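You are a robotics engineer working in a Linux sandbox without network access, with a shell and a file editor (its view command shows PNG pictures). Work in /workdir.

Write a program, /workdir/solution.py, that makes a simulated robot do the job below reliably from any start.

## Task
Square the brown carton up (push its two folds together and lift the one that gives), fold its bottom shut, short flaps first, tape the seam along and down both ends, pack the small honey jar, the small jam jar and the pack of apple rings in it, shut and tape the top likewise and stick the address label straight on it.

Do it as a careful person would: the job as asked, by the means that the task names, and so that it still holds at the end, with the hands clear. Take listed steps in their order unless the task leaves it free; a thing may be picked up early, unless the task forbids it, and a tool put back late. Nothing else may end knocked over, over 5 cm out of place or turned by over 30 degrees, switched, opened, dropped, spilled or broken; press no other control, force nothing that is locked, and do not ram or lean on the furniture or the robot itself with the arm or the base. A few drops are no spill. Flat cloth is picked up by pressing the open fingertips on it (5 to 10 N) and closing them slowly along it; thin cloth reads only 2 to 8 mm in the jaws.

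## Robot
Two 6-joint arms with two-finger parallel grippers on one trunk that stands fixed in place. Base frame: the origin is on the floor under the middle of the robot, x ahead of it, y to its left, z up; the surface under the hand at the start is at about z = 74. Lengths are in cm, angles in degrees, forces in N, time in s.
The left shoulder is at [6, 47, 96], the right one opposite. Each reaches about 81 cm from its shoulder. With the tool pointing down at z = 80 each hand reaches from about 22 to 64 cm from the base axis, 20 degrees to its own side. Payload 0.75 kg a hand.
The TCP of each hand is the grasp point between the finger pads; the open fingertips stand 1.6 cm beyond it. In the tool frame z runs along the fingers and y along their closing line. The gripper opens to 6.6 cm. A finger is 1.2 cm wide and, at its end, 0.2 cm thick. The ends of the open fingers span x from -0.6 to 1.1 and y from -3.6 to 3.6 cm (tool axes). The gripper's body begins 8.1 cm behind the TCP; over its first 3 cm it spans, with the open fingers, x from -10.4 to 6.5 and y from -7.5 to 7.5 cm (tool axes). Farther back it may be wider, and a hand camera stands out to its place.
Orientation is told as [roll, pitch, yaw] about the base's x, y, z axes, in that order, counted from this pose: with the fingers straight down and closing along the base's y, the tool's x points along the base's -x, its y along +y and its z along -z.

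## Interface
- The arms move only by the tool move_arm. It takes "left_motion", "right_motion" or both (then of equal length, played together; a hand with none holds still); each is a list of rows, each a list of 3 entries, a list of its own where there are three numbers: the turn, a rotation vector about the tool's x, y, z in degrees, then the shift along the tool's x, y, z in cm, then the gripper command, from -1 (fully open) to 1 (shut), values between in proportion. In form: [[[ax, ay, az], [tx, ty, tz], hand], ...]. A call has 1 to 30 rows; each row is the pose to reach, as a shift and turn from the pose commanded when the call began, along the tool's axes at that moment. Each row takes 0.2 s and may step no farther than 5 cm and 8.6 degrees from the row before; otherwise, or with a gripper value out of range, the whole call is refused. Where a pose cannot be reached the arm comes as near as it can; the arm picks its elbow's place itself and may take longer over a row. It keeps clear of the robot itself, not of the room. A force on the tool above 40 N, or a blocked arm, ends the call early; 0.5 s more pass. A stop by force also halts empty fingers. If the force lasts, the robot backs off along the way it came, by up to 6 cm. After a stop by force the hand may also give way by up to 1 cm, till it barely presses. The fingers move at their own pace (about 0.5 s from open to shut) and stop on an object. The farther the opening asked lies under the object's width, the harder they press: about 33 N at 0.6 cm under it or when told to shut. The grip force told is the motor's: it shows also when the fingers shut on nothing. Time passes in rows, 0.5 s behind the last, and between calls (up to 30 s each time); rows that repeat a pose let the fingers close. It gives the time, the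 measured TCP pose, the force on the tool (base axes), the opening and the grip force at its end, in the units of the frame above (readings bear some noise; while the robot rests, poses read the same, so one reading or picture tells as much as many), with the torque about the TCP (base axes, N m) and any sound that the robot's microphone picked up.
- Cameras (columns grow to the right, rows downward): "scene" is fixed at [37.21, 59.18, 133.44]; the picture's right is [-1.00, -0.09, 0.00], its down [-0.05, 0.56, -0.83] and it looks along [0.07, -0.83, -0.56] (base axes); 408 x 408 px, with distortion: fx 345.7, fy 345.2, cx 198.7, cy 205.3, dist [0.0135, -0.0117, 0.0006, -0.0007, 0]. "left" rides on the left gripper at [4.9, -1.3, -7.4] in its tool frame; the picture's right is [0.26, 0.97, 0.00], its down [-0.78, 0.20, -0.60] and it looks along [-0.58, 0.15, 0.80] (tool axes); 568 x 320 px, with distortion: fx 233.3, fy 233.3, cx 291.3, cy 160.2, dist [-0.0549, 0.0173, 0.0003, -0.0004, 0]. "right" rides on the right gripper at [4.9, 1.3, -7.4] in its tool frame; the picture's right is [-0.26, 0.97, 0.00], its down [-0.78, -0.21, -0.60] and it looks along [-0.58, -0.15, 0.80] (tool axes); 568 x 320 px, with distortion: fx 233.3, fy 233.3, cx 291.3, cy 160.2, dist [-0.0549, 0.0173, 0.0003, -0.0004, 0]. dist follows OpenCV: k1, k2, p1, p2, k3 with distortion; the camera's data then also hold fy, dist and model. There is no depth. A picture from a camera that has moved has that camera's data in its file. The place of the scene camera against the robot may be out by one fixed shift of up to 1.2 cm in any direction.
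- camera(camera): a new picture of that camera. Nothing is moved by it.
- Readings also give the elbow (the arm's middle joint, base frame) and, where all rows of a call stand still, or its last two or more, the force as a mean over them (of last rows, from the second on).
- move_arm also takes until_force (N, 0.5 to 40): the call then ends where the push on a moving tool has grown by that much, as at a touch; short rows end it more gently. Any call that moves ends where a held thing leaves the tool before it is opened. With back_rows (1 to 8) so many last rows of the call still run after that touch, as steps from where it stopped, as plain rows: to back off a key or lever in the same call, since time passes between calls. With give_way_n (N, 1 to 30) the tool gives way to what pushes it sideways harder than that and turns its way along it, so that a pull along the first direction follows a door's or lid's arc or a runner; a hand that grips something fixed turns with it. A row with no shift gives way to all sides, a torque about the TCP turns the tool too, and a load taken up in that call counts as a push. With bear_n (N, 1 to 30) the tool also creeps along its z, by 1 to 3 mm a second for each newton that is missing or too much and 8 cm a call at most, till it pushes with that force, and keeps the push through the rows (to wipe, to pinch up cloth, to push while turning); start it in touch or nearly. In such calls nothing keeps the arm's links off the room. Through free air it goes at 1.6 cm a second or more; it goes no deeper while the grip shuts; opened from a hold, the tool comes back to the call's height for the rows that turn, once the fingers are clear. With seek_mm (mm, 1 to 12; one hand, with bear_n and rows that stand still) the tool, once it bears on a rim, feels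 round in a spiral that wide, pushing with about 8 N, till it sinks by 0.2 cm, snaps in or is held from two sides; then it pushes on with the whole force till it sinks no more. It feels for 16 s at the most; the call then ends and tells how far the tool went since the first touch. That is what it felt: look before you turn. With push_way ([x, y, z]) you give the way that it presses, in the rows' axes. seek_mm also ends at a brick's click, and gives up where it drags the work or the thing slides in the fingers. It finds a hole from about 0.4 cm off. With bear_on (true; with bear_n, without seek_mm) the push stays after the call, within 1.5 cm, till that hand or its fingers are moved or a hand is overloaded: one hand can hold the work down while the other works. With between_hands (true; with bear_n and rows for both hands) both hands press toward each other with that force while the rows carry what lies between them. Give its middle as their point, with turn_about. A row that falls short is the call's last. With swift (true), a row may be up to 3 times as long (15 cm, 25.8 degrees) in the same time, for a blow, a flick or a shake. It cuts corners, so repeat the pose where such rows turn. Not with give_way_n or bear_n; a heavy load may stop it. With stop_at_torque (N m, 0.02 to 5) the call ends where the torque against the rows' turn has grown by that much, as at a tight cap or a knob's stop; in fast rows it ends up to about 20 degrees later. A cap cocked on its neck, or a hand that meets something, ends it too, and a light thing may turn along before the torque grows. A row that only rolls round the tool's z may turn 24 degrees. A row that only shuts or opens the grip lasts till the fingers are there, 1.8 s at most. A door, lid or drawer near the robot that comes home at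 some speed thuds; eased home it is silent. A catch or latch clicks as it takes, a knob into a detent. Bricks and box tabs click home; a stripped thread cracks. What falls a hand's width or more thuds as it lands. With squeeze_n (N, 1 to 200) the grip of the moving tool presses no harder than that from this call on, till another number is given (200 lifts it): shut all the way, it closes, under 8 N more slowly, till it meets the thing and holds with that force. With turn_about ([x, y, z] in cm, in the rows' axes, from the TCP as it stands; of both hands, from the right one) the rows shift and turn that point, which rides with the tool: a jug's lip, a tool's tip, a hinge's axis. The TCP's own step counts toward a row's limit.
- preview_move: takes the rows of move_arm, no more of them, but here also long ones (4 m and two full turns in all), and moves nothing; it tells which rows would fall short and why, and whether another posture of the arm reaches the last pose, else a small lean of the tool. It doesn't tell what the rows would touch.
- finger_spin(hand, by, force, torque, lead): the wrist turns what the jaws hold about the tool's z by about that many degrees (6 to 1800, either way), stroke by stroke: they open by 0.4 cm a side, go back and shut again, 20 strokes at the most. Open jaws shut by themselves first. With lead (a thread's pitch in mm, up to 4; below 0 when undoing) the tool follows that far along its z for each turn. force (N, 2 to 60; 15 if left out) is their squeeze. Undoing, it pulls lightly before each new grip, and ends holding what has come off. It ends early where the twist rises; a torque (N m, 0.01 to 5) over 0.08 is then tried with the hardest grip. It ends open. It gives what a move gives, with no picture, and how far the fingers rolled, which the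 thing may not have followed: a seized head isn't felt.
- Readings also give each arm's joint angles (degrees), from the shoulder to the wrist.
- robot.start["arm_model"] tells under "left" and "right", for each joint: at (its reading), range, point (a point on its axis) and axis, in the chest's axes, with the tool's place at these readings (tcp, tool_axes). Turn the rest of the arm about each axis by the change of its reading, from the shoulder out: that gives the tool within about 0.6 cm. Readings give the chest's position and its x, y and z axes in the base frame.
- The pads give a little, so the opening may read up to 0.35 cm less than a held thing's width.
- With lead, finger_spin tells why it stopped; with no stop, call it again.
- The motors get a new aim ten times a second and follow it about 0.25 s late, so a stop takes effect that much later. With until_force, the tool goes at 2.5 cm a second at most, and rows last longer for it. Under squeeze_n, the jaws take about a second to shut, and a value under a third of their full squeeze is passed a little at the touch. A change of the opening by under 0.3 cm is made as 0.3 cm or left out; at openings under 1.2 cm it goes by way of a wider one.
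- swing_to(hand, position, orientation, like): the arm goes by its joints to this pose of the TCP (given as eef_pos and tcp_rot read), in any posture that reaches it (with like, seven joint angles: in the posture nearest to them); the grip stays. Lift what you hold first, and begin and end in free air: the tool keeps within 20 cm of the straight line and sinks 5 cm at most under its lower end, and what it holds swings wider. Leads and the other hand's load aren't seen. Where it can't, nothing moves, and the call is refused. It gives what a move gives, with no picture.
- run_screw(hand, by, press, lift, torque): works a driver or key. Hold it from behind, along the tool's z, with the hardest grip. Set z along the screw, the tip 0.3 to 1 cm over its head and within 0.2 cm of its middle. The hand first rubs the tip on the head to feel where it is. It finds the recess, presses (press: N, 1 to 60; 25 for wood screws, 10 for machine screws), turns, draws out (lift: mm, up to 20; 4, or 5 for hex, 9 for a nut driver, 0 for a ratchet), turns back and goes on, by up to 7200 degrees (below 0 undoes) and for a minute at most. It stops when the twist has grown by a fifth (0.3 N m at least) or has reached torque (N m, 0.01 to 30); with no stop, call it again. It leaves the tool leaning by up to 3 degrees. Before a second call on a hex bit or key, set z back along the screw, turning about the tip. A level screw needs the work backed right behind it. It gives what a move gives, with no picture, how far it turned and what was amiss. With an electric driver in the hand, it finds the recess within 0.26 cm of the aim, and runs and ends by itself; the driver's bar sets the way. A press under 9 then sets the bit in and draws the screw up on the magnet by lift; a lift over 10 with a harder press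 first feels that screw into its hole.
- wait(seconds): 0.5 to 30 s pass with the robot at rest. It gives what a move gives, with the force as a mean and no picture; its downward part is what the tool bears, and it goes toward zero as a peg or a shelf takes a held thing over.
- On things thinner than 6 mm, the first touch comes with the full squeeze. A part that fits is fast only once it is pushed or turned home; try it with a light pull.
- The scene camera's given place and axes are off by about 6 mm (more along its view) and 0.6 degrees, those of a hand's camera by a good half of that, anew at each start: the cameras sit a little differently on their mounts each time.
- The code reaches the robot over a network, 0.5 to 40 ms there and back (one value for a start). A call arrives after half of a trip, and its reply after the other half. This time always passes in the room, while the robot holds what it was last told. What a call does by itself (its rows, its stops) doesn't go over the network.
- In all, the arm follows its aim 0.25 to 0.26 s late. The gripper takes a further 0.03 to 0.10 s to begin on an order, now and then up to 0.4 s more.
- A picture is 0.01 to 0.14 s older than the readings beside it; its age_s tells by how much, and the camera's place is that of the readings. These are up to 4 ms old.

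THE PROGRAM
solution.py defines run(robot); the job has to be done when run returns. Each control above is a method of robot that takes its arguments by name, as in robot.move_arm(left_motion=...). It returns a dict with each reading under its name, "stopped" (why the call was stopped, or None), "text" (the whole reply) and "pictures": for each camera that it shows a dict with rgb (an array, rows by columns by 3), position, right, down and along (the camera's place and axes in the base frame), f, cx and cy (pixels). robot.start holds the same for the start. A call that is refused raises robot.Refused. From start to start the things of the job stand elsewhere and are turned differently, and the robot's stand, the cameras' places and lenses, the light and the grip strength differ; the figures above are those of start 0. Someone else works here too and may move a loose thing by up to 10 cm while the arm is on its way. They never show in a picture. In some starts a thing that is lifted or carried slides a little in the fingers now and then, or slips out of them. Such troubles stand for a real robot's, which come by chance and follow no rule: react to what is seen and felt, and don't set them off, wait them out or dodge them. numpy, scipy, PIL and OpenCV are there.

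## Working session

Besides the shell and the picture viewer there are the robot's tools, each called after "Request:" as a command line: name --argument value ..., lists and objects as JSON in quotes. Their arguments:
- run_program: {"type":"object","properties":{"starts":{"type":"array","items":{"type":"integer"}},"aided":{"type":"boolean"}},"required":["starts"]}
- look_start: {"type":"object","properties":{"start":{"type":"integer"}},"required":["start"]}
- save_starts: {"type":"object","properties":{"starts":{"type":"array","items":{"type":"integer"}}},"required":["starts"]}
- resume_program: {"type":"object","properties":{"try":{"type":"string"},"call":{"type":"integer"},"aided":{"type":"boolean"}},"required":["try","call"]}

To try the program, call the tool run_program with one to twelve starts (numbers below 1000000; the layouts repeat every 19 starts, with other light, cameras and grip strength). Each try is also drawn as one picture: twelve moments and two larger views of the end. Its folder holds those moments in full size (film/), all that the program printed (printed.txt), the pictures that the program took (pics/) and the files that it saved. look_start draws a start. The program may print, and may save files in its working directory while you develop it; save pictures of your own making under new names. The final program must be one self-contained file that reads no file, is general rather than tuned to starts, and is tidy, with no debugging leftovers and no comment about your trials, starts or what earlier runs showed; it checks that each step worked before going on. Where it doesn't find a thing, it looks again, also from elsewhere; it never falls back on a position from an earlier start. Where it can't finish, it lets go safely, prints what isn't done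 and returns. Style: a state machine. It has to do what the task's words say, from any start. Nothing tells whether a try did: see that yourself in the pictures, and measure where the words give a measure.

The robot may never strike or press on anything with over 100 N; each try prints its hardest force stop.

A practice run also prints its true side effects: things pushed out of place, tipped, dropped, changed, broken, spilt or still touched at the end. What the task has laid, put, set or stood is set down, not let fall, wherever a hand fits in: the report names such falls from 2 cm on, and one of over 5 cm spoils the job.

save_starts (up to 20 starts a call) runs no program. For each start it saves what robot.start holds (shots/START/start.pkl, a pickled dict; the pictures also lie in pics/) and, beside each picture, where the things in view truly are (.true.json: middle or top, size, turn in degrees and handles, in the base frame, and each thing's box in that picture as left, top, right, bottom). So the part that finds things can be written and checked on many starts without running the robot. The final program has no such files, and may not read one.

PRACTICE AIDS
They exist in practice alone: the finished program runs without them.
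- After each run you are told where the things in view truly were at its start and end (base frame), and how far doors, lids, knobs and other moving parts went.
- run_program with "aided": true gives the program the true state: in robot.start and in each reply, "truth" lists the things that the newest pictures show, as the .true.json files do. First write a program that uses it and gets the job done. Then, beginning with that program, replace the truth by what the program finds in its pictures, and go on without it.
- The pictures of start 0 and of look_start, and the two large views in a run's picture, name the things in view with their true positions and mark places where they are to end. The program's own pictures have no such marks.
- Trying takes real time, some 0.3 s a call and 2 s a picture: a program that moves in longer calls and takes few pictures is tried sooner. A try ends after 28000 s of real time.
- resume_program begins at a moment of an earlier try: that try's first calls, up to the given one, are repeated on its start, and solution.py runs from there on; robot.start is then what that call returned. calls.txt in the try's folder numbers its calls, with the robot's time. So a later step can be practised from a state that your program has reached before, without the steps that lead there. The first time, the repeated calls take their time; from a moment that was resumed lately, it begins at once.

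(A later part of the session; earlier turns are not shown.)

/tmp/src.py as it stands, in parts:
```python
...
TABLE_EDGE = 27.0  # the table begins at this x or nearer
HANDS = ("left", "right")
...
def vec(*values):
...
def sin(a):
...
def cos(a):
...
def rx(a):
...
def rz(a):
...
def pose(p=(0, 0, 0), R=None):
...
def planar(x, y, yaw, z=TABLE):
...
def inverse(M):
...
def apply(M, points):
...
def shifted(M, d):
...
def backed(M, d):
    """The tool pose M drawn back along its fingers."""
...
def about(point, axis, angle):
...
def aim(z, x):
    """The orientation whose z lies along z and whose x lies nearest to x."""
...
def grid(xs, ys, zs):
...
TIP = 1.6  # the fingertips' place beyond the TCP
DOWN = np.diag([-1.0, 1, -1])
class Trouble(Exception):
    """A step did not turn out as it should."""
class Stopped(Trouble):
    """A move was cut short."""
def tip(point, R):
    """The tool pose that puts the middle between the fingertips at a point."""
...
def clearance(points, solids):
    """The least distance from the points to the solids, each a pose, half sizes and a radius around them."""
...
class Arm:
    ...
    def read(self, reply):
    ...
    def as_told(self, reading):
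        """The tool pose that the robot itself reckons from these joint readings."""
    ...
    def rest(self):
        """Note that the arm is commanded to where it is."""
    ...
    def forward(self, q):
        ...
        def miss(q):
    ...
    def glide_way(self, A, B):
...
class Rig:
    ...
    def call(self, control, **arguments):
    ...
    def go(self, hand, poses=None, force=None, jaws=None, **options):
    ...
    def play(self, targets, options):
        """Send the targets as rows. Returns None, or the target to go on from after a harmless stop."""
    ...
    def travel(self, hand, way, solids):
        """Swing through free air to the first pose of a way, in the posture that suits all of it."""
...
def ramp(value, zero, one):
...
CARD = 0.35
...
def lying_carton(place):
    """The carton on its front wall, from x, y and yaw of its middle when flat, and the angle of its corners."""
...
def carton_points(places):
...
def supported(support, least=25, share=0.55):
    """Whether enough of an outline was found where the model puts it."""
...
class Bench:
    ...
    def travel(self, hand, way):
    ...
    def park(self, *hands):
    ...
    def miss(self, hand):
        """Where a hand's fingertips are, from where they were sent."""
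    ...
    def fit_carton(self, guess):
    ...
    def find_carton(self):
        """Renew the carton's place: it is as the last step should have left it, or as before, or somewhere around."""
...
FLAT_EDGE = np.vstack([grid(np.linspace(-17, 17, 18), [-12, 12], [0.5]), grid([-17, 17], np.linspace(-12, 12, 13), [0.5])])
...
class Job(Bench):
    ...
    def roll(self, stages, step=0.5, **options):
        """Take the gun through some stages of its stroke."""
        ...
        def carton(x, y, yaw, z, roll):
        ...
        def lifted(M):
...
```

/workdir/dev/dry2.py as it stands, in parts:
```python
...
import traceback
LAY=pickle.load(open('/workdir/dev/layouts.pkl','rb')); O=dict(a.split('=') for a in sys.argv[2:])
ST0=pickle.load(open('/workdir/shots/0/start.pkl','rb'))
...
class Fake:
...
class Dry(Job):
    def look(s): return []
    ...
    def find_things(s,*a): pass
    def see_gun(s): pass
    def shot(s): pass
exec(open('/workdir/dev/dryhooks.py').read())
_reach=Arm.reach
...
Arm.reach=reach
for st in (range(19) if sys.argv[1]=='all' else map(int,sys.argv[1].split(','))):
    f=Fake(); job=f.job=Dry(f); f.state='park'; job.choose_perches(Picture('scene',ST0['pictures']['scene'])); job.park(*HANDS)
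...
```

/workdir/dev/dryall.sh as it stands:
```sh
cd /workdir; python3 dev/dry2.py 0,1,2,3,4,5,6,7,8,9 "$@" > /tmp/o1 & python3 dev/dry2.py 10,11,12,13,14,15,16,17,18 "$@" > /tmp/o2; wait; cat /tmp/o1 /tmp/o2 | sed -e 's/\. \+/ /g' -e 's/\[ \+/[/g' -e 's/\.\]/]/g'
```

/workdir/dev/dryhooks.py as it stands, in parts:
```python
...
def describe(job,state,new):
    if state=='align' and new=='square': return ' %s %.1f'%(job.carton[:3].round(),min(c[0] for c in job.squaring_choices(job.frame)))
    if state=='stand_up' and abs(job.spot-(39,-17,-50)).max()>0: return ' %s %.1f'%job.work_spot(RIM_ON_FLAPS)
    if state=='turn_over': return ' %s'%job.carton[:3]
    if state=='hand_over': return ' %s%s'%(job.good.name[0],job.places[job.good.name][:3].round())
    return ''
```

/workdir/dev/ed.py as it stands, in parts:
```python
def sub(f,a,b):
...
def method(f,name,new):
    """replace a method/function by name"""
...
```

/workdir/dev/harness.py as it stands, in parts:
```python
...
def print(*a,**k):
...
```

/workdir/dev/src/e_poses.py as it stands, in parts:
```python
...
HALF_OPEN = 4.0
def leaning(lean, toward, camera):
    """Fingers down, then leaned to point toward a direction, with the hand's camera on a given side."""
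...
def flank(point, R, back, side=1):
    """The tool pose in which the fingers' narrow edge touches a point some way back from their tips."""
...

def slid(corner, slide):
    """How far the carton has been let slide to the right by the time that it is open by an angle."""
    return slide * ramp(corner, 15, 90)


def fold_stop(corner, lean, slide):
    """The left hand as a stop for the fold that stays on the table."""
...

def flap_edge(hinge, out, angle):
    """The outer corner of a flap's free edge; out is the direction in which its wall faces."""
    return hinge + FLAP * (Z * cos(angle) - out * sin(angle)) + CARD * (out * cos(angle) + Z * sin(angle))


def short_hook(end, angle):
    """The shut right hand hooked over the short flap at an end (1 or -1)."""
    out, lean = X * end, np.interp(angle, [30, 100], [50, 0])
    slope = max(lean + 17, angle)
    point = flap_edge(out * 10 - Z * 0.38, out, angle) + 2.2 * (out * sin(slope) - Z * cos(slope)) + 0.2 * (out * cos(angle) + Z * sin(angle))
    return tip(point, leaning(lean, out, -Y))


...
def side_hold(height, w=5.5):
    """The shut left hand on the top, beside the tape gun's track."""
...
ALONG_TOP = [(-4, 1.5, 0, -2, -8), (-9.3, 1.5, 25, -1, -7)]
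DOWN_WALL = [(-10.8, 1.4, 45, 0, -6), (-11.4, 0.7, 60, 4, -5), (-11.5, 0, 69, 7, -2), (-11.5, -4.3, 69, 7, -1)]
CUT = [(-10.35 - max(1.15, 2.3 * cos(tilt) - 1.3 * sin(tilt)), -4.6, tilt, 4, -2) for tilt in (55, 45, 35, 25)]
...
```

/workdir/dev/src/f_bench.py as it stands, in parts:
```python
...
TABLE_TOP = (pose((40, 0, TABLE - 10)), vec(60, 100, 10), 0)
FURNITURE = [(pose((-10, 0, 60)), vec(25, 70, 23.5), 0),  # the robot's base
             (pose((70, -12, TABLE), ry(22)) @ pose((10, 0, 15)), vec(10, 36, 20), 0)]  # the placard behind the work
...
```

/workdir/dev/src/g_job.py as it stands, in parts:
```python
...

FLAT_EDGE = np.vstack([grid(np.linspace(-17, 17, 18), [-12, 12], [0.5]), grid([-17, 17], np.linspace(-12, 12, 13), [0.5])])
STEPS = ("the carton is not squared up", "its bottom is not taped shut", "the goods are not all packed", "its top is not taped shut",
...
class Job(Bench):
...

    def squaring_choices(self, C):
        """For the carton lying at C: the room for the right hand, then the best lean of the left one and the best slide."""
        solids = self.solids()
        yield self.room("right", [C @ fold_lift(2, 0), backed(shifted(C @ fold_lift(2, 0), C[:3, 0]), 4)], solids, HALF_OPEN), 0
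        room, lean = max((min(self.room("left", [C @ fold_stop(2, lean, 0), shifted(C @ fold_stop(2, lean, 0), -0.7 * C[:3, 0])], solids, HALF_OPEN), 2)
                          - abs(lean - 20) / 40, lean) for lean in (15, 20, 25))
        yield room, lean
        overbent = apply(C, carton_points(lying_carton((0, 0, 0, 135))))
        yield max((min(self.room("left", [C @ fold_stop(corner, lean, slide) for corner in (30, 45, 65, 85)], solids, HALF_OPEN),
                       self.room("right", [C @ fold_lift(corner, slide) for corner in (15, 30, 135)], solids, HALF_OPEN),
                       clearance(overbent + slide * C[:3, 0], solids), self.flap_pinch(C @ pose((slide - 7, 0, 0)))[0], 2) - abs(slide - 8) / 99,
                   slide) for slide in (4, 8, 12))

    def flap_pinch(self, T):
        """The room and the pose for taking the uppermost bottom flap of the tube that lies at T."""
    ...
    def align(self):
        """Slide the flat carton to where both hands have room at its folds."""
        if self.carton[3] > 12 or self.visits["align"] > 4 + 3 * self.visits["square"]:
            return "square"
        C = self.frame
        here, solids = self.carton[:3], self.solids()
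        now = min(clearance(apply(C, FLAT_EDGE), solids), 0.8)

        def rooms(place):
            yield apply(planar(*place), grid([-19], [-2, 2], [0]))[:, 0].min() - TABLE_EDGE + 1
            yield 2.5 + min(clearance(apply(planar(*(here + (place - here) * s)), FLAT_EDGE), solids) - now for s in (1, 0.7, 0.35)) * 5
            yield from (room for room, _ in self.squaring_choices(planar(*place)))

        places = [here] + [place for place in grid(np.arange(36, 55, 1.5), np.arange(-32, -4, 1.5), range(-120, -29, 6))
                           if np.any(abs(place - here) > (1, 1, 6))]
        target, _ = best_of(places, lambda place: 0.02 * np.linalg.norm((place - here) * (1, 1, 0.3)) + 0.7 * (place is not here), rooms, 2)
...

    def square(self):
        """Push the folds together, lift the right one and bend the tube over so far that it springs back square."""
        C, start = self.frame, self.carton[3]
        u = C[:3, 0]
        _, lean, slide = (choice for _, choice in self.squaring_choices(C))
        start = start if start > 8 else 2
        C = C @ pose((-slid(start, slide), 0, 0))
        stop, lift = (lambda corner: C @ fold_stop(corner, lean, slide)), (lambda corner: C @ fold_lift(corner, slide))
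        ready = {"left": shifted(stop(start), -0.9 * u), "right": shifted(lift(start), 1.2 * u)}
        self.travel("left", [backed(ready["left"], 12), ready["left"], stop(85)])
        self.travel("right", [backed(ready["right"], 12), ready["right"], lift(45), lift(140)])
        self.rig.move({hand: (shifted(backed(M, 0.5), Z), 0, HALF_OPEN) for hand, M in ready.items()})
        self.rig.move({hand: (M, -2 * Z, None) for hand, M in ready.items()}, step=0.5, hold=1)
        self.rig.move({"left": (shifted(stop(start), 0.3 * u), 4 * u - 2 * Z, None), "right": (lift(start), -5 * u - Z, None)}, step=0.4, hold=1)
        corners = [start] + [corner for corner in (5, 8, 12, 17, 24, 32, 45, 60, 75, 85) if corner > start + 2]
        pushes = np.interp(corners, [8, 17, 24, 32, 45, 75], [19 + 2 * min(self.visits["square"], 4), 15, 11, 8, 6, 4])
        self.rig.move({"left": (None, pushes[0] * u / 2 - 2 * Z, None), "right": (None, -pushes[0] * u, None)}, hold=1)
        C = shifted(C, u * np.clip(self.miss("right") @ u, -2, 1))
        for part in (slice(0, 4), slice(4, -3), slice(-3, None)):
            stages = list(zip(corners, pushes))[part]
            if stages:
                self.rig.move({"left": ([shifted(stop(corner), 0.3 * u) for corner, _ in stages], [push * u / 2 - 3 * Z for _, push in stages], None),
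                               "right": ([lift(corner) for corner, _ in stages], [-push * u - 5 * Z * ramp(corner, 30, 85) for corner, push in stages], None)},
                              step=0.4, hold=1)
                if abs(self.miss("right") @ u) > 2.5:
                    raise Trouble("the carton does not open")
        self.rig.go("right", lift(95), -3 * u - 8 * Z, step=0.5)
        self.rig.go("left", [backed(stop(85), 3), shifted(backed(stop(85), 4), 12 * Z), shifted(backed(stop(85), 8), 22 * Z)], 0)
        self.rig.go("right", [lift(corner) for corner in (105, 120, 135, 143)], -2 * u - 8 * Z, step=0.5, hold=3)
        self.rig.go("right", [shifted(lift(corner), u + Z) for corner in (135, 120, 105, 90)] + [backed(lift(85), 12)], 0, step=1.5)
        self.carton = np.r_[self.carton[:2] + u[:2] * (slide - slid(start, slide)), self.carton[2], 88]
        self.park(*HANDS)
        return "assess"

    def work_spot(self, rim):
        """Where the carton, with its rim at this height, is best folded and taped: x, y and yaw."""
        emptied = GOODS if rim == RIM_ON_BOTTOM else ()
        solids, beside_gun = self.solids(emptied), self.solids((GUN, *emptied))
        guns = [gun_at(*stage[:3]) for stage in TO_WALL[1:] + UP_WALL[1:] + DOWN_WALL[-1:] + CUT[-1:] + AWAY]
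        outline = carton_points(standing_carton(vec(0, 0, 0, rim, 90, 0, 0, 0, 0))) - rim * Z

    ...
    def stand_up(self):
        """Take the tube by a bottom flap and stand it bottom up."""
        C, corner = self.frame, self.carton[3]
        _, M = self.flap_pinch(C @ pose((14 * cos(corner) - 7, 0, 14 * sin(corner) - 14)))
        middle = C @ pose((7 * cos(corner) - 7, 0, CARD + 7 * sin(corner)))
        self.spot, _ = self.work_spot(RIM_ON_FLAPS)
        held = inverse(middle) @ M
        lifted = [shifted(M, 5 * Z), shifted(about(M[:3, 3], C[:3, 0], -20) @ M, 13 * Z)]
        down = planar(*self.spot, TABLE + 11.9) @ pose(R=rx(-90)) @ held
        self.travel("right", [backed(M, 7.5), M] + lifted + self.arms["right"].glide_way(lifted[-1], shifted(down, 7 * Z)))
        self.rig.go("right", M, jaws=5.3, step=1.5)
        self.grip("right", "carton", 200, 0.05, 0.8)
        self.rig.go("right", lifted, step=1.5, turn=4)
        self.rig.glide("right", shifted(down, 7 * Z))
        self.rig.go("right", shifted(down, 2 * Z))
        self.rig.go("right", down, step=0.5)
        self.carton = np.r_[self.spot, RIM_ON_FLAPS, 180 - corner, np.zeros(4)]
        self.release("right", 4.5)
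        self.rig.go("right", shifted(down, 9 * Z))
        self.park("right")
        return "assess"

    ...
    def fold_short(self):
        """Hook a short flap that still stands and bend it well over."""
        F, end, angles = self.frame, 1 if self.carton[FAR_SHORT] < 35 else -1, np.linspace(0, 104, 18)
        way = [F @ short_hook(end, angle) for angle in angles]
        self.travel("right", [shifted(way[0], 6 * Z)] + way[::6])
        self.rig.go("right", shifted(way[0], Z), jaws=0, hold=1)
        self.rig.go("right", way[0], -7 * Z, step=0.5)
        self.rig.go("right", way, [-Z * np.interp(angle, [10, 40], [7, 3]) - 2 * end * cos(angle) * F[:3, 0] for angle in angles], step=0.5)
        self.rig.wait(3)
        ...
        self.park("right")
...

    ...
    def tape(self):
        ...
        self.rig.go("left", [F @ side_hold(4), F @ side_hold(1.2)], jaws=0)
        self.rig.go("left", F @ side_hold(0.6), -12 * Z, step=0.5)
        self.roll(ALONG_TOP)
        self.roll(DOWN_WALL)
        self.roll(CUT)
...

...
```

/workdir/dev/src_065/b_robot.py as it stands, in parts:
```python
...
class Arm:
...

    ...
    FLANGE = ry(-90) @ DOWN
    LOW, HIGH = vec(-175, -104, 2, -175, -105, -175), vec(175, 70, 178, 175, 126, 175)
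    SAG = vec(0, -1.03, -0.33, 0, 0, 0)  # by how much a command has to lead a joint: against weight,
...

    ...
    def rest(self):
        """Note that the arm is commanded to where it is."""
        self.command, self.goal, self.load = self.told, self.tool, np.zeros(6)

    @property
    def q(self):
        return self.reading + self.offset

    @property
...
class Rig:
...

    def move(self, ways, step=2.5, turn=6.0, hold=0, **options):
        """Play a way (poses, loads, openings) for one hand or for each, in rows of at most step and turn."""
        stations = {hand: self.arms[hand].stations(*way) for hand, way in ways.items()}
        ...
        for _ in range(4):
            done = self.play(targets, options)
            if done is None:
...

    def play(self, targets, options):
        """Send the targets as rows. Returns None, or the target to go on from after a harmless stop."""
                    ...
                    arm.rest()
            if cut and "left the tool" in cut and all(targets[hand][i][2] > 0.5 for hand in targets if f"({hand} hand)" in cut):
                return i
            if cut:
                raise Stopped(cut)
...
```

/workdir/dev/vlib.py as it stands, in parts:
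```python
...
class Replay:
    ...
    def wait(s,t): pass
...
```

```bash
cd /workdir; cat dev/ed.py; cat dev/report.py; ls runs/066_start6 | grep -v '^p[0-9]' | head -40; python3 dev/brief.py 066 6
```

```text
def sub(f,a,b):
    import glob
    p=glob.glob('/workdir/dev/src/'+f+'*')[0]; s=open(p).read(); assert s.count(a)==1,(f,a[:60],s.count(a)); open(p,'w').write(s.replace(a,b))
def method(f,name,new):
    """replace a method/function by name"""
    import glob,re
    p=glob.glob('/workdir/dev/src/'+f+'*')[0]; s=open(p).read()
    m=re.search(r'^( *)def %s\(.*?(?=\n\n+(?:\1(?:def |@|# -)|[A-Za-z#@])|\Z)'%name,s,re.S|re.M); assert m,name
    open(p,'w').write(s[:m.start()]+new.strip('\n')+s[m.end():])
TRUE={'tape gun':'red tape gun','honey jar':'small honey jar','jam jar':'small jam jar','pack of apple rings':'pack of apple rings','board':'farm goods board','label feeder':'address label'}
def tb(tr): return L.box_truth(type('T',(),dict(truth=list(tr.values()) if isinstance(tr,dict) else tr)))
def f1(v): return '('+' '.join('%.1f'%x for x in v)+')'
def f0(v): return '('+' '.join('%.0f'%x for x in v)+')'
def true_box(job,tr):
    """true carton in my frame: B, corner, flaps dict"""
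    tr=list(tr.values()) if isinstance(tr,dict) else tr
    B,th=tb(tr)
    if B is None: return None,th,{}
    return job.dev_T@B,th,{t['name'][13:-5]:t['now'] for t in tr if t['name'].endswith('flap')}
def true_standing(job,tr,yaw):
    B,th,fl=true_box(job,tr)
    if B is None: return None
    up=B[2,1]>0; u=B[:3,0]*np.sign(cos(heading(B[:3,0])-yaw)); w=np.cross(Z,u); side='top' if up else 'bottom'
    names=[{(2,1):'back',(2,-1):'front',(0,1):'right',(0,-1):'left'}[(int(abs(d@B[:3,:3]).argmax()),int(np.sign((d@B[:3,:3])[abs(d@B[:3,:3]).argmax()])))] for d in(w,u,-w,-u)]
    return np.r_[B[:2,3],heading(u),B[2,3]+4.8,th if up else 180-th,[fl.get(n+' '+side,np.nan) for n in names]],np.degrees(np.arccos(min(abs(B[2,1]),1)))
def restore(job,snap):
    vars(job).update(snap['job']); vars(job.eyes).update(snap['eyes'])
    if 'visits' in snap: job.visits.update(snap['visits']); job.good=next((t for t in GOODS if t.name==snap['good']),None); job.holds={h:Hold(*v) for h,v in snap['holds'].items()}
    else: job.carton=job.before=job.flat if job.box is None else job.box
    for h,a in job.arms.items(): vars(a).update(snap['arms'][h])
def box_line(job,tr):
    if job.lying:
        B,th,_=true_box(job,tr)
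        if B is None: return ''
        c=B[:3,3]-B[:3,0]*(7*cos(th)-7); t=vec(c[0],c[1],heading(B[:3,0]),th); e=job.carton-t
        return ' true%s%s'%(f1(t),' ERR%s'%f1(e) if np.any(abs(e)>(.5,.5,1.5,3)) else '')
    t=true_standing(job,tr,job.carton[2])
    if t is None: return ''
    t,tilt=t; e=job.carton-t
    return ' true%s%s%s%s'%(f1(t[:3]),f0(t[4:]),' TILT%.0f'%tilt if tilt>3 else '',' ERR%s%s'%(f1(e[:4]),f0(e[4:])) if np.any(abs(e)>(.5,.5,1.5,.6,3,12,12,12,12)) else '')
def thing_err(job,n,t):
    p=job.places[n]; return vec(*(p[:2]-apply(job.dev_T,t['centre'])[:2]),0 if 'jar' in n else wrap(p[2]-t['yaw']-heading(job.dev_T[:,0]),180))
def report(job,px,state,new,t):
    s='%d %.0fm %s>%s'%(px.n,t/60,state,new)
    if px.seen and job.carton is not None:
        if state=='survey':
            B,_=tb(px.seen); job.dev_T=planar(*job.carton[:3])@inverse(planar(B[0,3],B[1,3],heading(B[:3,0]))); s+=' off%s'%f1(job.carton[:3]-(B[0,3],B[1,3],heading(B[:3,0])))
        if state=='take_stock':
            for n in job.places:
                if TRUE[n] in px.seen:
                    e=thing_err(job,n,px.seen[TRUE[n]])
                    if abs(e*(1,1,.2)).max()>.5: s+=' ERR %s%s'%(n.split()[0],f1(e))
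        if state=='check_label' and 'address label' in px.fresh:
            t=px.fresh['address label']; s+=' label%s yaw%.1f'%(f1(apply(inverse(job.frame@LABEL_SPOT)@job.dev_T,t['centre'])),wrap(t['yaw']+heading(job.dev_T[:,0])-job.carton[2]+90,180))
    if state=='tape': s+=' '+px.heard; px.heard=''
    if state in('check_tape','check_label') and job.pictures:
        cv2.imwrite('tape_%d.png'%px.n,np.hstack([unrolled(p,job.frame,9) for p in job.pictures]))
        if state=='check_tape': s+=' '+f0(100*job.tape_seen())
    say(s+''.join(px.notes)); px.notes.clear()
def hook_job(job,px):
    """prints the error of each carton measurement"""
    px.notes=[]; f=type(job).find_carton
    def g(self,*a,**k):
        try: return f(self,*a,**k)
        finally:
            if px.seen and hasattr(job,'dev_T'):
                try: px.notes.append(box_line(job,px.fresh))
                except Exception as e: px.notes.append(repr(e))
    type(job).find_carton=g
def unrolled(p,F,k=12):
    s,w=np.meshgrid(np.arange(-20,20,1/k),np.arange(8,-8,-1/k)); u=np.clip(s,-10.35,10.35); z=.35-(abs(s)-abs(u))
    px,seen=p.project(apply(F,np.stack([u,w,z],-1))); im=p.sample(p.rgb,px)[...,::-1]*seen[...,None]
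    eye=apply(inverse(F),p.pose[:3,3]); im[(s>10.35)&(eye[0]<12)|(s<-10.35)&(eye[0]>-12)]=0
    im=np.clip(255*(im/255)**.8,0,255).astype('uint8')
    for c in range(10):
        for sg in(1,-1): x=int((sg*(10.35+c)+20)*k); im[:(14 if c%5==0 else 6),x]=255
    im[8*k,::8]=255
    return im
def gun_err(job,px):
    t=px.seen['red tape gun']; M=job.arms['right'].tool; G=M@job.gun_held
    return 'centre%s handle%s'%(f1(apply(inverse(G)@job.dev_T,t['centre'])),f1(apply(inverse(G)@job.dev_T,t['handles'][0])))
calls.txt
film
film.png
full.txt
log.pkl
pics
printed.txt
snap_0000_survey.pkl
snap_0068_take_stock.pkl
snap_0103_assess.pkl
snap_0108_align.pkl
snap_0115_assess.pkl
snap_0120_align.pkl
snap_0120_square.pkl
snap_0138_assess.pkl
snap_0143_stand_up.pkl
snap_0159_assess.pkl
snap_0164_fold_short.pkl
snap_0175_assess.pkl
snap_0180_fold_short.pkl
snap_0191_assess.pkl
snap_0196_fold_far_long.pkl
snap_0213_assess.pkl
snap_0218_fold_near_long.pkl
snap_0227_assess.pkl
snap_0232_press_shut.pkl
snap_0239_take_gun.pkl
snap_0246_recover.pkl
snap_0251_assess.pkl
snap_0251_take_stock.pkl
snap_0303_assess.pkl
snap_0303_recover.pkl
snap_0303_take_stock.pkl
snap_0355_assess.pkl
snap_0355_recover.pkl
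snap_0355_take_stock.pkl
snap_0404_assess.pkl
snap_0404_recover.pkl
snap_0404_take_stock.pkl
snap_0459_assess.pkl
== 6 (L6) 20m 68 survey off(-0.6 0.0 -0.5) | 103 take_stock ERR tape(0.5 0.2 0.8) | 108(43.7 -15.9 -98.2 2.0) | align | 120(51.2 -14.2 -72.1 2.0) | align | square | 143(55.8 -24.8 -71.9 88.1) | stand_up | 164(38.7 -16.4 -50.4)(98 0 0 0 0) | fold_short | 180(38.1 -15.9 -52.4)(93 -2 57 0 0) | fold_short | 196(38.6 -16.4 -53.0)(93 -2 57 0 57) | fold_far_long | 218(39.2 -17.6 -54.6)(91 48 87 0 86) | fold_near_long | 232(39.8 -17.3 -54.3)(90 47 86 47 86) | 239 press_shut true(40.0 -17.2 -54.3)(90 90 90 90 90) | !! 246 take_gun:1628 row 27 (right hand): the held thing left the tool; the commanded pose is now the measured one | @take_gun:1628/go:383 | >> take_gun: stopped in row 27 (right hand): the held thing left the tool; the commanded pose is now the measu | take_gun | 251 | moved 252 red tape gun (44 -44 77) (37 -32 77) (31 12 6) -34.0 | @take_stock:1406/find_things:1248 | >> take_stock: not found: tape gun | 303 take_stock ERR tape(7.4 -11.8 40.7) | 303 | moved 333 apple (24 -83 73) (25 -92 74) (8 8 7) -99.0 | moved 350 apple (25 -92 74) (24 -83 73) (7 7 6) -43.0 | @take_stock:1406/find_things:1248 | >>same | 355 take_stock ERR tape(7.4 -11.8 40.7) | 355 | moved 359 apple (25 -92 74) (24 -83 73) (7 7 6) -43.0 | @take_stock:1406/find_things:1248 | >>same | 404 take_stock ERR tape(7.4 -11.8 40.7) | 404 | moved 458 apple (24 -83 73) (25 -92 74) (8 8 7) -99.0 | @take_stock:1406/find_things:1248 | >>same | 459 take_stock ERR tape(7.4 -11.8 40.7) | 459 | moved 484 apple (25 -92 74) (24 -83 73) (7 7 6) -43.0 | moved 506 apple (25 -92 74) (24 -83 73) (7 7 6) -43.0 | @take_stock:1406/find_things:1248 | >>same | 513 take_stock ERR tape(7.4 -11.8 40.7) | 513 | moved 525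 apple (25 -92 74) (24 -83 73) (7 7 6) -43.0 | moved 559 apple (24 -83 73) (25 -92 74) (8 8 7) -99.0 | @take_stock:1406/find_things:1248 | >>same | 565 take_stock ERR tape(7.4 -11.8 40.7) | 565 | moved 607 apple (25 -92 74) (24 -83 73) (7 7 6) -43.0 | @take_stock:1406/find_things:1248 | >>same | 617 take_stock ERR tape(7.4 -11.8 40.7) | 617 | >> take_stock: tried too often | 617 take_stock ERR tape(7.4 -11.8 40.7) | >> Not finished: its bottom is not taped shut; the goods are not all packed; its top is not taped shut; the la | give_up
```

```bash
cd /workdir; cat > /tmp/e1.py <<'EOF'
exec(open('/workdir/dev/ed.py').read())
# swings
method('b','swing','''
    def swing(self, hand, q, splits=3):
        """Go to a posture by the joints; a swing that is refused is made in halves."""
        arm = self.arms[hand]
        M = arm.as_told(q - arm.offset)
        turn = Rotation.from_matrix(M[:3, :3] @ DOWN).as_euler("xyz", degrees=True)
        try:
            reply = self.call("swing_to", hand=hand, position=M[:3, 3].tolist(), orientation=turn.tolist(),
                              like=np.insert((q - arm.offset) * arm.signs, 2, 0).tolist())
        except Trouble:
            if not splits:
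                raise
            self.swing(hand, (arm.q + q) / 2, splits - 1)
            return self.swing(hand, q, splits - 1)
        arm.command, arm.goal, arm.load = M, arm.forward(q), np.zeros(6)
        if reply["stopped"]:
            arm.rest()
            raise Stopped(reply["stopped"])
''')
sub('b','vec(175, 70, 178, 175, 126, 175)','vec(175, 70, 172, 175, 126, 175)')
sub('f','vec(25, 70, 23.5), 0),','vec(25, 70, 23.5), 2),')
sub('b','''        self.command, self.goal, self.load = self.told, self.tool, np.zeros(6)
''','''        self.command, self.goal, self.load = self.told, self.tool, np.zeros(6)

    def settle(self):
        """Stay right here from now on, without leading the joints against their friction."""
        self.goal, self.trend = self.tool, np.zeros(6)
''')
sub('b','def move(self, ways, step=2.5, turn=6.0, hold=0, **options):\n        """Play a way (poses, loads, openings) for one hand or for each, in rows of at most step and turn."""',
 'def move(self, ways, step=2.5, turn=6.0, hold=0, insist=False, **options):\n        """Play a way (poses, loads, openings) for one hand or for each, in rows of at most step and turn.\n\n        With insist it goes on after a few stops, as the joints\' friction alone can cause them.\n        """')
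sub('b','done = self.play(targets, options)','done = self.play(targets, insist, options)')
sub('b','def play(self, targets, options):','def play(self, targets, insist, options):')
sub('b','''            if cut and "left the tool" in cut and all(targets[hand][i][2] > 0.5 for hand in targets if f"({hand} hand)" in cut):
                return i
''','''            empty = cut and all(targets[hand][i][2] > 0.5 for hand in targets if f"({hand} hand)" in cut)
            if cut and (empty if "left the tool" in cut else insist):
                return i
''')
# poses
s=open('/workdir/dev/src/e_poses.py').read()
a=s.index('def slid('); b=s.index('def flap_edge')
s=s[:a]+'''def fold_stop(corner, lean, slide=0.0):
    """The left hand as a stop for the fold that stays on the table. It leans away from the rising wall."""
    lean = np.interp(corner, [45, 80], [lean, 31])
    return flank(vec(slide - 16.8, 0, 0.15 + 1.2 * sin(lean) + 0.4 * ramp(corner, 45, 55)), leaning(lean, X, -X), 0, -1)


def fold_lift(corner, slide=0.0):
    """The right hand on the fold that rises."""
    fold = vec(slide + 2.8 + 14 * cos(corner) + CARD * sin(corner), 0, 0.2 + 14.45 * sin(corner))
    R = leaning(np.interp(corner, [8, 30, 85], [26, 20, -25]), -X, X)
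    return flank(fold, R, np.interp(corner, [5, 30], [0, 1.6]), -1)


def flap_pinch(turn):
    """The way in which the right hand takes the uppermost bottom flap of the lying tube."""
    point = vec(0, -6.7, 14.5)
    return [about(point, rz(turn) @ X, -dip) @ backed(tip(point, rz(turn) @ aim(Y, X)), back) for dip, back in ((25, 7), (12, 3.5), (0, 0))]


'''+s[b:]
open('/workdir/dev/src/e_poses.py','w').write(s)
sub('e','np.interp(angle, [30, 100], [50, 0])','np.interp(angle, [62, 104], [50, 0])')
sub('e','(-11.4, 0.7, 60, 4, -5), (-11.5, 0, 69, 7, -2), (-11.5, -4.3, 69, 7, -1)]','(-11.4, 0.7, 60, 5, -5), (-11.5, 0, 69, 10, -2), (-11.5, -4.3, 69, 10, -1)]')
sub('g','F @ side_hold(0.6), -12 * Z, step=0.5)','F @ side_hold(0.6), -16 * Z, step=0.5)')
sub('g','self.roll(DOWN_WALL)','self.roll(DOWN_WALL, 0.3)')
sub('g','np.interp(angle, [10, 40], [7, 3])','np.interp(angle, [10, 55, 85], [10, 9, 3])')
sub('g','self.rig.go("right", way[0], -7 * Z, step=0.5)','self.rig.go("right", way[0], -9 * Z, step=0.5)')
sub('g','''FLAT_EDGE = np.vstack([grid(np.linspace(-17, 17, 18), [-12, 12], [0.5]), grid([-17, 17], np.linspace(-12, 12, 13), [0.5])])''',
'''FLAT = grid(np.linspace(-17, 17, 18), np.linspace(-12, 12, 13), [0.5])''')
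sub('g','''        now = min(clearance(apply(C, FLAT_EDGE), solids), 0.8)
''','''        columns = [(M, half + 30 * Z, radius) for M, half, radius in solids]
        now = min(clearance(apply(C, FLAT), columns), 0.8)
''')
sub('g','FLAT_EDGE), solids) - now for s in (1, 0.7, 0.35))','FLAT), columns) - now for s in (1, 0.7, 0.35))')
method('g','squaring_choices','''
    def squaring_choices(self, C):
        """For the carton lying at C: the room for the right hand, then the best lean of the left one and the best slide."""
        solids = self.solids()
        yield self.room("right", [C @ fold_lift(2), backed(C @ fold_lift(2, 1), 4)], solids, HALF_OPEN), 0
        room, lean = max((min(self.room("left", [C @ fold_stop(2, lean, slide) for slide in (0, -0.7)], solids, HALF_OPEN), 2)
                          - abs(lean - 20) / 40, lean) for lean in (15, 20, 25))
        yield room, lean
        overbent = apply(C, carton_points(lying_carton((0, 0, 0, 135))))
        yield max((min(self.room("left", [C @ fold_stop(corner, lean, slide * ramp(corner, 45, 85)) for corner in (55, 70, 85)], solids, HALF_OPEN),
                       self.room("right", [C @ fold_lift(corner, slide * ramp(corner, 45, 85)) for corner in (15, 30, 70, 135)], solids, HALF_OPEN),
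                       clearance(overbent + slide * C[:3, 0], solids), self.best_pinch(C @ pose((slide - 7, 0, 0)))[0], 2) - slide / 40,
                   slide) for slide in (0, 4, 8, 12))
''')
method('g','flap_pinch','''
    def best_pinch(self, T):
        """The room and the way for taking the tube that lies at T by a flap."""
        ways = [[T @ M for M in flap_pinch(turn)] for turn in (0, 15, 30)]
        return max(((min(self.room("right", way, self.solids(), 5.3), 2), way) for way in ways), key=lambda option: option[0])
''')
method('g','square','''
    def square(self):
        """Push the folds together and lift the right one, with the left hand as a stop."""
        C, start = self.frame, self.carton[3] if self.carton[3] > 8 else 2
        u = C[:3, 0]
        _, lean, slide = (choice for _, choice in self.squaring_choices(C))
        ready = {"left": C @ fold_stop(start, lean, -0.9), "right": C @ fold_lift(start, 1.2)}
        self.travel("left", [backed(ready["left"], 12), ready["left"], C @ fold_stop(85, lean, slide)])
        self.travel("right", [backed(ready["right"], 12), ready["right"], C @ fold_lift(45), C @ fold_lift(138, slide)])
        self.rig.move({hand: (shifted(backed(M, 0.5), Z), 0, HALF_OPEN) for hand, M in ready.items()})
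        self.rig.move({hand: (M, -2 * Z, None) for hand, M in ready.items()}, step=0.5, hold=1, insist=True)
        self.rig.move({"left": (C @ fold_stop(start, lean, 0.1), 2 * u - 2 * Z, None), "right": (C @ fold_lift(start), -5 * u - Z, None)},
                      step=0.4, hold=1, insist=True)
        self.arms["left"].settle()

        def push(corner):
            return np.interp(corner, [8, 17, 24, 32, 45, 75], [19 + 2 * min(self.visits["square"], 4), 15, 11, 8, 6, 4])

        def lift(corners, stops=None, slides=itertools.repeat(0)):
            self.rig.move({"left": (stops, [push(corner) * u / 2 - 2 * Z * (stops is None) for corner in corners], None),
                           "right": ([C @ fold_lift(*stage) for stage in zip(corners, slides)],
                                     [-push(corner) * u - 5 * Z * ramp(corner, 30, 85) for corner in corners], None)}, step=0.4, hold=1, insist=True)
            if abs(self.miss("right") @ u) > 2.5:
                raise Trouble("the carton does not open")

        lift([start])
        C = shifted(C, u * np.clip(self.miss("right") @ u, -2, 1))
        for corners in ((5, 8, 12), (17, 24, 32, 45)):
            if corners[-1] > start:
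                lift([corner for corner in corners if corner > start])
        self.confirm_corner(C, max(start, 45))
        corners = np.linspace(max(start, 45), 85, 5)
        slides = np.linspace(0, slide, 5)
        stay = shifted(C, u * ((self.arms["left"].goal - C @ fold_stop(start, lean))[:3, 3] @ u))
        lift(corners, [stay @ fold_stop(corner, lean, shift) for corner, shift in zip(corners, slides)], slides)
        self.confirm_corner(shifted(C, slide * u), 85)
        return "overbend"

    def confirm_corner(self, C, corner):
        """See that the carton has opened about as far as the hands have gone."""
        self.carton = np.r_[C[:2, 3], self.carton[2], corner]
        self.find_carton()
        if abs(self.carton[3] - corner) > 18 or np.linalg.norm(self.carton[:2] - C[:2, 3]) > 4:
            raise Trouble("the carton does not follow the hands")

    def overbend(self):
        """Bend the tube over so far that it springs back square."""
        C, M = self.frame, self.arms["left"].goal
        u = C[:3, 0]
        C = shifted(C, u * ((self.arms["right"].goal - C @ fold_lift(85))[:3, 3] @ u))
        C = shifted(C, C[:3, 1] * ((self.arms["right"].goal - C @ fold_lift(85))[:3, 3] @ C[:3, 1]))
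        self.rig.go("right", C @ fold_lift(95), -3 * u - 8 * Z, step=0.5, insist=True)
        self.rig.go("left", [backed(M, 3), shifted(backed(M, 4), 12 * Z), shifted(backed(M, 8), 22 * Z)], 0, insist=True)
        self.rig.go("right", [C @ fold_lift(corner) for corner in (105, 120, 132, 139)], -2 * u - 8 * Z, step=0.5, insist=True)
        self.rig.wait(5)
        self.rig.go("right", [shifted(C @ fold_lift(corner), u + Z) for corner in (135, 120, 105, 90)] + [backed(C @ fold_lift(85), 12)], 0, step=1.5)
        self.carton[3] = 88
        self.park(*HANDS)
        return "assess"
''')
sub('g','''        _, M = self.flap_pinch(C @ pose((14 * cos(corner) - 7, 0, 14 * sin(corner) - 14)))
''','''        _, way = self.best_pinch(C @ pose((14 * cos(corner) - 7, 0, 14 * sin(corner) - 14)))
        M = way[-1]
''')
sub('g','''[backed(M, 7.5), M] + lifted + self.arms["right"].glide_way(lifted[-1], shifted(down, 7 * Z)))
        self.rig.go("right", M, jaws=5.3, step=1.5)''','''way + lifted + self.arms["right"].glide_way(lifted[-1], shifted(down, 7 * Z)))
        self.rig.go("right", way, jaws=5.3, step=1.5, turn=4)''')
EOF
python3 /tmp/e1.py && python3 dev/build.py && cat dev/dryhooks.py && python3 - <<'EOF'
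exec(open('/workdir/dev/vlib.py').read())
for M in flap_pinch(15): print(apply(M,Z*TIP), M[:3,2], M[:3,1])
EOF
```

```text
def prepare(job,state): pass
def describe(job,state,new):
    if state=='align' and new=='square': return ' %s %.1f'%(job.carton[:3].round(),min(c[0] for c in job.squaring_choices(job.frame)))
    if state=='stand_up' and abs(job.spot-(39,-17,-50)).max()>0: return ' %s %.1f'%job.work_spot(RIM_ON_FLAPS)
    if state=='turn_over': return ' %s'%job.carton[:3]
    if state=='hand_over': return ' %s%s'%(job.good.name[0],job.places[job.good.name][:3].round())
    return ''
[  1.64 -12.83  17.46] [-0.23  0.88 -0.42] [ 0.11 -0.41 -0.91]
[  0.89 -10.01  15.23] [-0.25  0.94 -0.21] [ 0.05 -0.2  -0.98]
[ 0.  -6.7 14.5] [-0.26  0.97  0.  ] [ 0.  0. -1.]
```

```bash
cd /workdir; cat > /tmp/e2.py <<'EOF'
exec(open('/workdir/dev/ed.py').read())
sub('e','''    point = vec(0, -6.7, 14.5)
    return [about(point, rz(turn) @ X, -dip) @ backed(tip(point, rz(turn) @ aim(Y, X)), back) for dip, back in ((25, 7), (12, 3.5), (0, 0))]
''','''    return [tip(vec(0, -6.7, 14.5) - back * rz(turn) @ Y, rz(turn) @ rx(-dip) @ aim(Y, X)) for dip, back in ((25, 7.5), (12, 3.5), (0, 0))]
''')
sub('g','''        stay = shifted(C, u * ((self.arms["left"].goal - C @ fold_stop(start, lean))[:3, 3] @ u))
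''','''        stay = self.arms["left"].goal @ inverse(fold_stop(start, lean))
''')
sub('g','''        C, M = self.frame, self.arms["left"].goal
        u = C[:3, 0]
        C = shifted(C, u * ((self.arms["right"].goal - C @ fold_lift(85))[:3, 3] @ u))
        C = shifted(C, C[:3, 1] * ((self.arms["right"].goal - C @ fold_lift(85))[:3, 3] @ C[:3, 1]))
''','''        C, M = self.arms["right"].goal @ inverse(fold_lift(85)), self.arms["left"].goal
        u = C[:3, 0]
''')
method('g','confirm_corner','''
    def confirm_corner(self, C, corner):
        """See that the carton has opened about as far as the hands have gone, unless they hide it."""
        self.pictures = self.look()
        self.carton = np.r_[C[:2, 3], self.carton[2], corner]
        place, _, support = self.fit_carton(self.carton)
        if support[:, 1].sum() > 40 and (abs(place[3] - corner) > 18 or not supported(support, 0, 0.4)):
            raise Trouble("the carton does not follow the hands")
''')
EOF
python3 /tmp/e2.py; python3 - <<'EOF'
s=open('/workdir/dev/dry2.py').read()
s=s.replace("    def see_gun(s): pass\n","    def see_gun(s): pass\n    def confirm_corner(s,C,corner): s.carton=np.r_[C[:2,3],s.carton[2],corner]\n")
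open('/workdir/dev/dry2.py','w').write(s)
s=open('/workdir/dev/dryhooks.py').read()
s=s.replace("return ' %s %.1f'%(job.carton[:3].round(),min(c[0] for c in job.squaring_choices(job.frame)))","return ' %s %.1f %s'%(job.carton[:3].round(),min(c[0] for c in job.squaring_choices(job.frame)),[c[1] for c in job.squaring_choices(job.frame)][1:])")
open('/workdir/dev/dryhooks.py','w').write(s)
EOF
time bash dev/dryall.sh
```

```text
0 align [50 -18 -66] 1.9 [20, 4] | overbend [hands 0.7@1530] | turn_over [40 -18 -130] | hand_over h[36 1 0] | hand_over j[34 1 0] | hand_over p[30 -0 -90] | tape [roomr -2.0@1718] n=364
1 align [42 -20 -48] 1.6 [15, 4] | overbend [hands 0.8@1530] | turn_over [41 -19 -130] | hand_over j[34 4 0] | hand_over p[34 4 10] | tape [roomr -2.0@1718] n=351
2 align [42 -23 -48] 1.6 [15, 4] | overbend [hands 0.6@1530] | turn_over [40 -26 -115] | hand_over h[40 2 0] | tape [roomr -2.0@1718] n=341
3 align [44 -16 -54] 1.8 [15, 4] | overbend [hands 0.5@1530] | turn_over [39 -17 -125] | hand_over h[32 1 0] | hand_over j[34 1 0] | hand_over p[34 2 -70] | tape [roomr -2.0@1718] n=360
4 align [47 -13 -80] -1.9 [20, 12] | square [rooml -2.2@1489, roomr -2.8@1488] | overbend [hands 0.7@1530] | stand_up [39 -16 -50] 2.0 | turn_over [36 -21 -135] | hand_over h[32 1 0] | hand_over j[34 1 0] | hand_over p[34 2 -70] | tape [roomr -2.0@1718] n=358
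5 align [48 -22 -60] 2.0 [20, 0] | overbend [hands 0.7@1529] | turn_over [39 -19 -125] | hand_over h[32 1 0] | hand_over j[34 1 0] | hand_over p[34 2 -70] | tape [roomr -2.0@1718] n=365
6 align [50 -14 -72] 1.6 [15, 8] | overbend [hands 0.7@1530] | turn_over [41 -16 -130] | hand_over h[36 1 0] | hand_over j[34 1 0] | hand_over p[32 2 -10] | tape [roomr -2.0@1718] n=362
7 align [48 -20 -60] 1.9 [15, 4] | turn_over [40 -20 -125] | hand_over h[36 1 0] | hand_over j[34 1 0] | hand_over p[31 -0 -10] | tape [roomr -2.0@1718] n=364
8 align [44 -17 -48] 1.3 [15, 8] | overbend [hands 0.7@1530] | turn_over [41 -18 -135] | hand_over h[31 1 0] | hand_over j[31 -0 0] | hand_over p[31 1 -70] | tape [roomr -2.0@1718] n=366
9 align [44 -23 -48] 1.3 [15, 4] | overbend [hands 0.6@1530] | turn_over [42 -26 -110] [jumpl 11.1@1794] | hand_over h[40 2 0] | tape [roomr -2.0@1718] n=341
10 align [51 -10 -78] 0.1 [15, 12] | square [rooml -0.2@1513, roomr -0.6@1488] | overbend [hands 0.8@1530] | turn_over [38 -16 -135] | hand_over h[36 1 0] | hand_over j[34 1 0] | hand_over p[32 2 -30] | tape [roomr -2.0@1718] n=362
11 align [44 -5 -54] 1.4 [15, 12] | overbend [hands 0.7@1530] | turn_over [39 -17 -125] | hand_over h[32 1 0] | hand_over j[34 1 0] | hand_over p[34 2 -70] | tape [roomr -2.0@1718] n=364
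12 align [48 -22 -60] 2.0 [20, 0] | overbend [hands 0.7@1529] | turn_over [38 -17 -125] | hand_over h[32 1 0] | hand_over j[34 1 0] | hand_over p[34 2 -70] | tape [roomr -2.0@1718] n=362
13 align [44 -12 -54] 1.8 [20, 8] | overbend [hands 0.7@1530] | turn_over [38 -17 -125] | hand_over h[32 1 0] | hand_over j[34 1 0] | hand_over p[34 2 -70] | tape [roomr -2.0@1718] n=363
14 align [42 -17 -48] 1.8 [20, 8] | overbend [hands 0.7@1530] | turn_over [39 -18 -125] | hand_over h[32 1 0] | hand_over j[34 1 0] | hand_over p[34 2 -30] | tape [roomr -2.0@1718] n=361
15 align [42 -14 -54] 1.8 [20, 8] | overbend [hands 0.6@1530] | turn_over [37 -19 -125] | hand_over h[32 1 0] | hand_over j[34 1 0] | hand_over p[34 2 -70] | tape [roomr -2.0@1718] n=362
16 align [50 -22 -72] 0.3 [20, 4] | square [rooml -1.2@1513] | overbend [hands 0.7@1530] | stand_up [38 -20 -46] 2.0 | turn_over [44 -23 -125] | hand_over h[34 6 0] | tape [roomr -1.7@1718] n=342
17 align [45 -23 -54] 1.7 [20, 4] | overbend [hands 0.7@1530] | turn_over [38 -18 -125] | hand_over h[32 1 0] | hand_over j[34 1 0] | hand_over p[34 2 -70] | tape [roomr -2.0@1718] n=364
18 align [45 -14 -54] 1.9 [20, 4] | overbend [hands 0.5@1530] | turn_over [39 -17 -125] | hand_over h[32 1 0] | hand_over j[34 1 0] | hand_over p[34 2 -70] | tape [roomr -2.0@1718] n=359
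real	1m19.688s
user	2m31.374s
sys	0m0.168s
```

```bash
cd /workdir; cat > /tmp/e3.py <<'EOF'
exec(open('/workdir/dev/ed.py').read())
sub('e','[45, 80], [lean, 31]','[45, 85], [lean, 42]')
sub('e','[8, 30, 85], [26, 20, -25]','[8, 30, 85, 105], [26, 20, -22, -25]')
sub('g','C @ fold_lift(95), -3 * u','C @ fold_lift(88), -3 * u')
EOF
python3 /tmp/e3.py; cat dev/laydraw.py; python3 dev/laydraw.py 4,10,16,8
```

```text
exec(open('/workdir/dev/vlib.py').read())
LAY=pickle.load(open('/workdir/dev/layouts.pkl','rb'))
def top(st,extra=(),k=4.2):
    im=np.full((int(62*k),int(100*k),3),235,'uint8')
    def P(p): p=np.array(p)[...,:2]; return np.stack([(38-p[...,1])*k,(78-p[...,0])*k],-1).round().astype(np.int32)
    for x in range(20,80,10): cv2.line(im,tuple(P((x,38))),tuple(P((x,-62))),(205,205,205))
    for y in range(-60,40,10): cv2.line(im,tuple(P((16,y))),tuple(P((78,y))),(160,160,160) if y==0 else (205,205,205))
    def hull(pts,c,f=True):
        h=cv2.convexHull(P(pts)); (cv2.fillConvexPoly(im,h,c) if f else cv2.polylines(im,[h],True,c))
    hull(carton_points(lying_carton(LAY[st]['flat'])),(140,180,210))
    for th,c in((BOARD,(255,150,60)),(FEEDER,(90,90,90)),(GUN,(60,60,255)),(HONEY,(0,210,255)),(JAM,(160,60,200)),(PACK,(60,180,60))):
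        for part,M in zip(th.parts,th.model(LAY[st]['places'][th.name])):
            if part.colour!='hidden': hull(apply(M,part.points),c)
    hull(carton_points(standing_carton((39,-17,-50,90,90,0,0,0,0),1)),(0,0,0),False)
    for e in extra: hull(e,(255,0,255),False)
    cv2.putText(im,str(st),(4,18),0,.6,(0,0,0),2); im[:,-1]=0; im[-1]=0
    return im
if __name__=='__main__': sheet([top(int(s)) for s in sys.argv[1].split(',')],3)Traceback (most recent call last):
  File "/workdir/dev/laydraw.py", line 18, in <module>
    if __name__=='__main__': sheet([top(int(s)) for s in sys.argv[1].split(',')],3)
                                    ~~~^^^^^^^^
  File "/workdir/dev/laydraw.py", line 14, in top
    hull(carton_points(standing_carton((39,-17,-50,90,90,0,0,0,0),1)),(0,0,0),False)
                       ~~~~~~~~~~~~~~~^^^^^^^^^^^^^^^^^^^^^^^^^^^^^^
TypeError: standing_carton() takes 1 positional argument but 2 were given
```

```bash
cd /workdir; sed -i 's/standing_carton((39,-17,-50,90,90,0,0,0,0),1)/standing_carton(vec(39,-17,-50,90,90,0,0,0,0))/' dev/laydraw.py; python3 dev/laydraw.py 4,10,16,8,9,11
```

```text
(no output)
```

View /workdir/view/a.png

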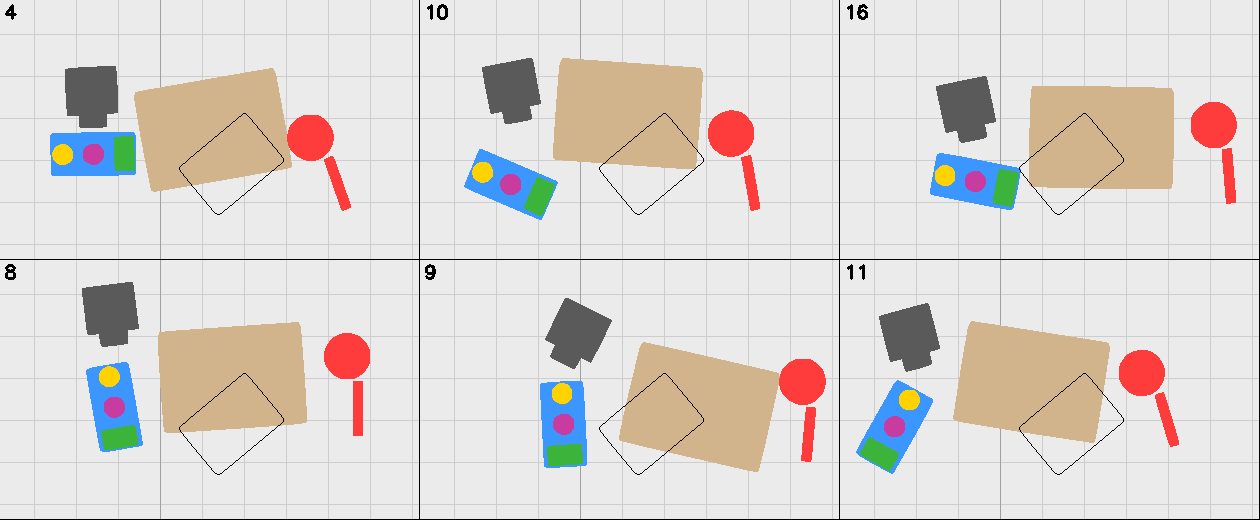

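```bash
cd /workdir; cat > /tmp/al.py <<'EOF'
import sys; sys.argv=['x','']+sys.argv[1:]
src=open('/workdir/dev/dry2.py').read(); exec(src[:src.index('for st in (range')].replace("O=dict(a.split('=') for a in sys.argv[2:])","O={}"))
for st in map(int,sys.argv[2].split(',')):
    f=Fake(); job=f.job=Dry(f); job.places={k:np.array(v) for k,v in LAY[st]['places'].items()}
    solids=job.solids(); columns=[(M,h+30*Z,r) for M,h,r in solids]; res=[]
    for place in grid(np.arange(33,60,1.5),np.arange(-32,0,1.5),range(-120,-23,6)):
        C=planar(*place); r=[apply(C,grid([-19],[-2,2],[0]))[:,0].min()-TABLE_EDGE+1, 1.5+clearance(apply(C,FLAT),columns)]
        if min(r)<1.5: continue
        ch=[]
        for room,c in job.squaring_choices(C):
            r.append(room); ch.append(c)
            if room<0.3: break
        else: res.append((min(r),place,r,ch))
    res.sort(key=lambda x:-x[0]); print(st,LAY[st]['flat'],len(res))
    for m,p,r,ch in res[:8]: print('  ',p,np.round(r,1),ch)
EOF
python3 /tmp/al.py 4,10 > /tmp/o1 & python3 /tmp/al.py 16,8 >/tmp/o2; wait; cat /tmp/o1 /tmp/o2
```

```text
4 [ 47.15 -12.56 -80.  ] 0
10 [ 51.   -11.38 -94.  ] 0
16 [ 45.38 -24.17 -91.  ] 3
   [ 42. -26. -48.] [1.8 1.8 2.1 0.9 0.9] [0, 20, 4]
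   [ 43.5 -24.5 -42. ] [2.  2.2 0.5 0.9 0.7] [0, 20, 4]
   [ 42.  -24.5 -48. ] [1.8 1.8 2.4 0.9 0.4] [0, 15, 8]
8 [ 50.08 -17.19 -86.  ] 17
   [ 43.5 -17.  -48. ] [3.3 3.3 1.4 1.3 1.5] [0, 15, 8]
   [ 43.5 -15.5 -48. ] [3.3 1.8 1.5 1.2 1.2] [0, 15, 12]
   [ 42.  -15.5 -48. ] [1.8 1.5 1.9 2.  1. ] [0, 20, 8]
   [ 42. -17. -48.] [1.8 3.  1.  2.  1.6] [0, 20, 12]
   [ 46.5 -17.  -54. ] [7.7 4.  0.7 0.8 0.9] [0, 15, 12]
   [ 45. -17. -48.] [4.8 3.5 0.7 1.2 1.5] [0, 15, 8]
   [ 45.  -15.5 -48. ] [4.8 2.1 0.5 1.2 1.4] [0, 15, 12]
   [ 45. -20. -96.] [19.   2.5  1.5  0.7  0.5] [0, 25, 4]
```

```bash
cd /workdir; python3 - <<'EOF'
import json,glob
for st in range(19):
    d={}
    for f in glob.glob('shots/%d/**/*.true.json'%st,recursive=True):
        j=json.load(open(f)); j=j if isinstance(j,list) else j.get('things',j)
        for t in j:
            if 'centre' in t: d[t['name']+str(round(t['centre'][1]/5))]=t
    known=('carton','tape gun','honey','jam','apple rings','board','label','flap','wall','inside')
    print(st,[(t['name'][:12],[round(x) for x in t['centre'][:2]],[round(x) for x in t.get('size',[])[:2]]) for t in d.values() if not any(k in t['name'] for k in known) and -85<t['centre'][1]<60 and t['centre'][0]<85], [[round(x) for x in t['centre'][:2]] for t in d.values() if 'gun' in t['name']])
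EOF
```

```text
0 [] []
1 [] []
2 [] []
3 [] []
4 [] [[42, -38]]
5 [] [[51, -54]]
6 [] [[44, -44]]
7 [] []
8 [] [[52, -45]]
9 [] [[46, -54]]
10 [] [[43, -37]]
11 [] []
12 [] []
13 [] []
14 [] []
15 [] []
16 [] []
17 [] []
18 [] []
```

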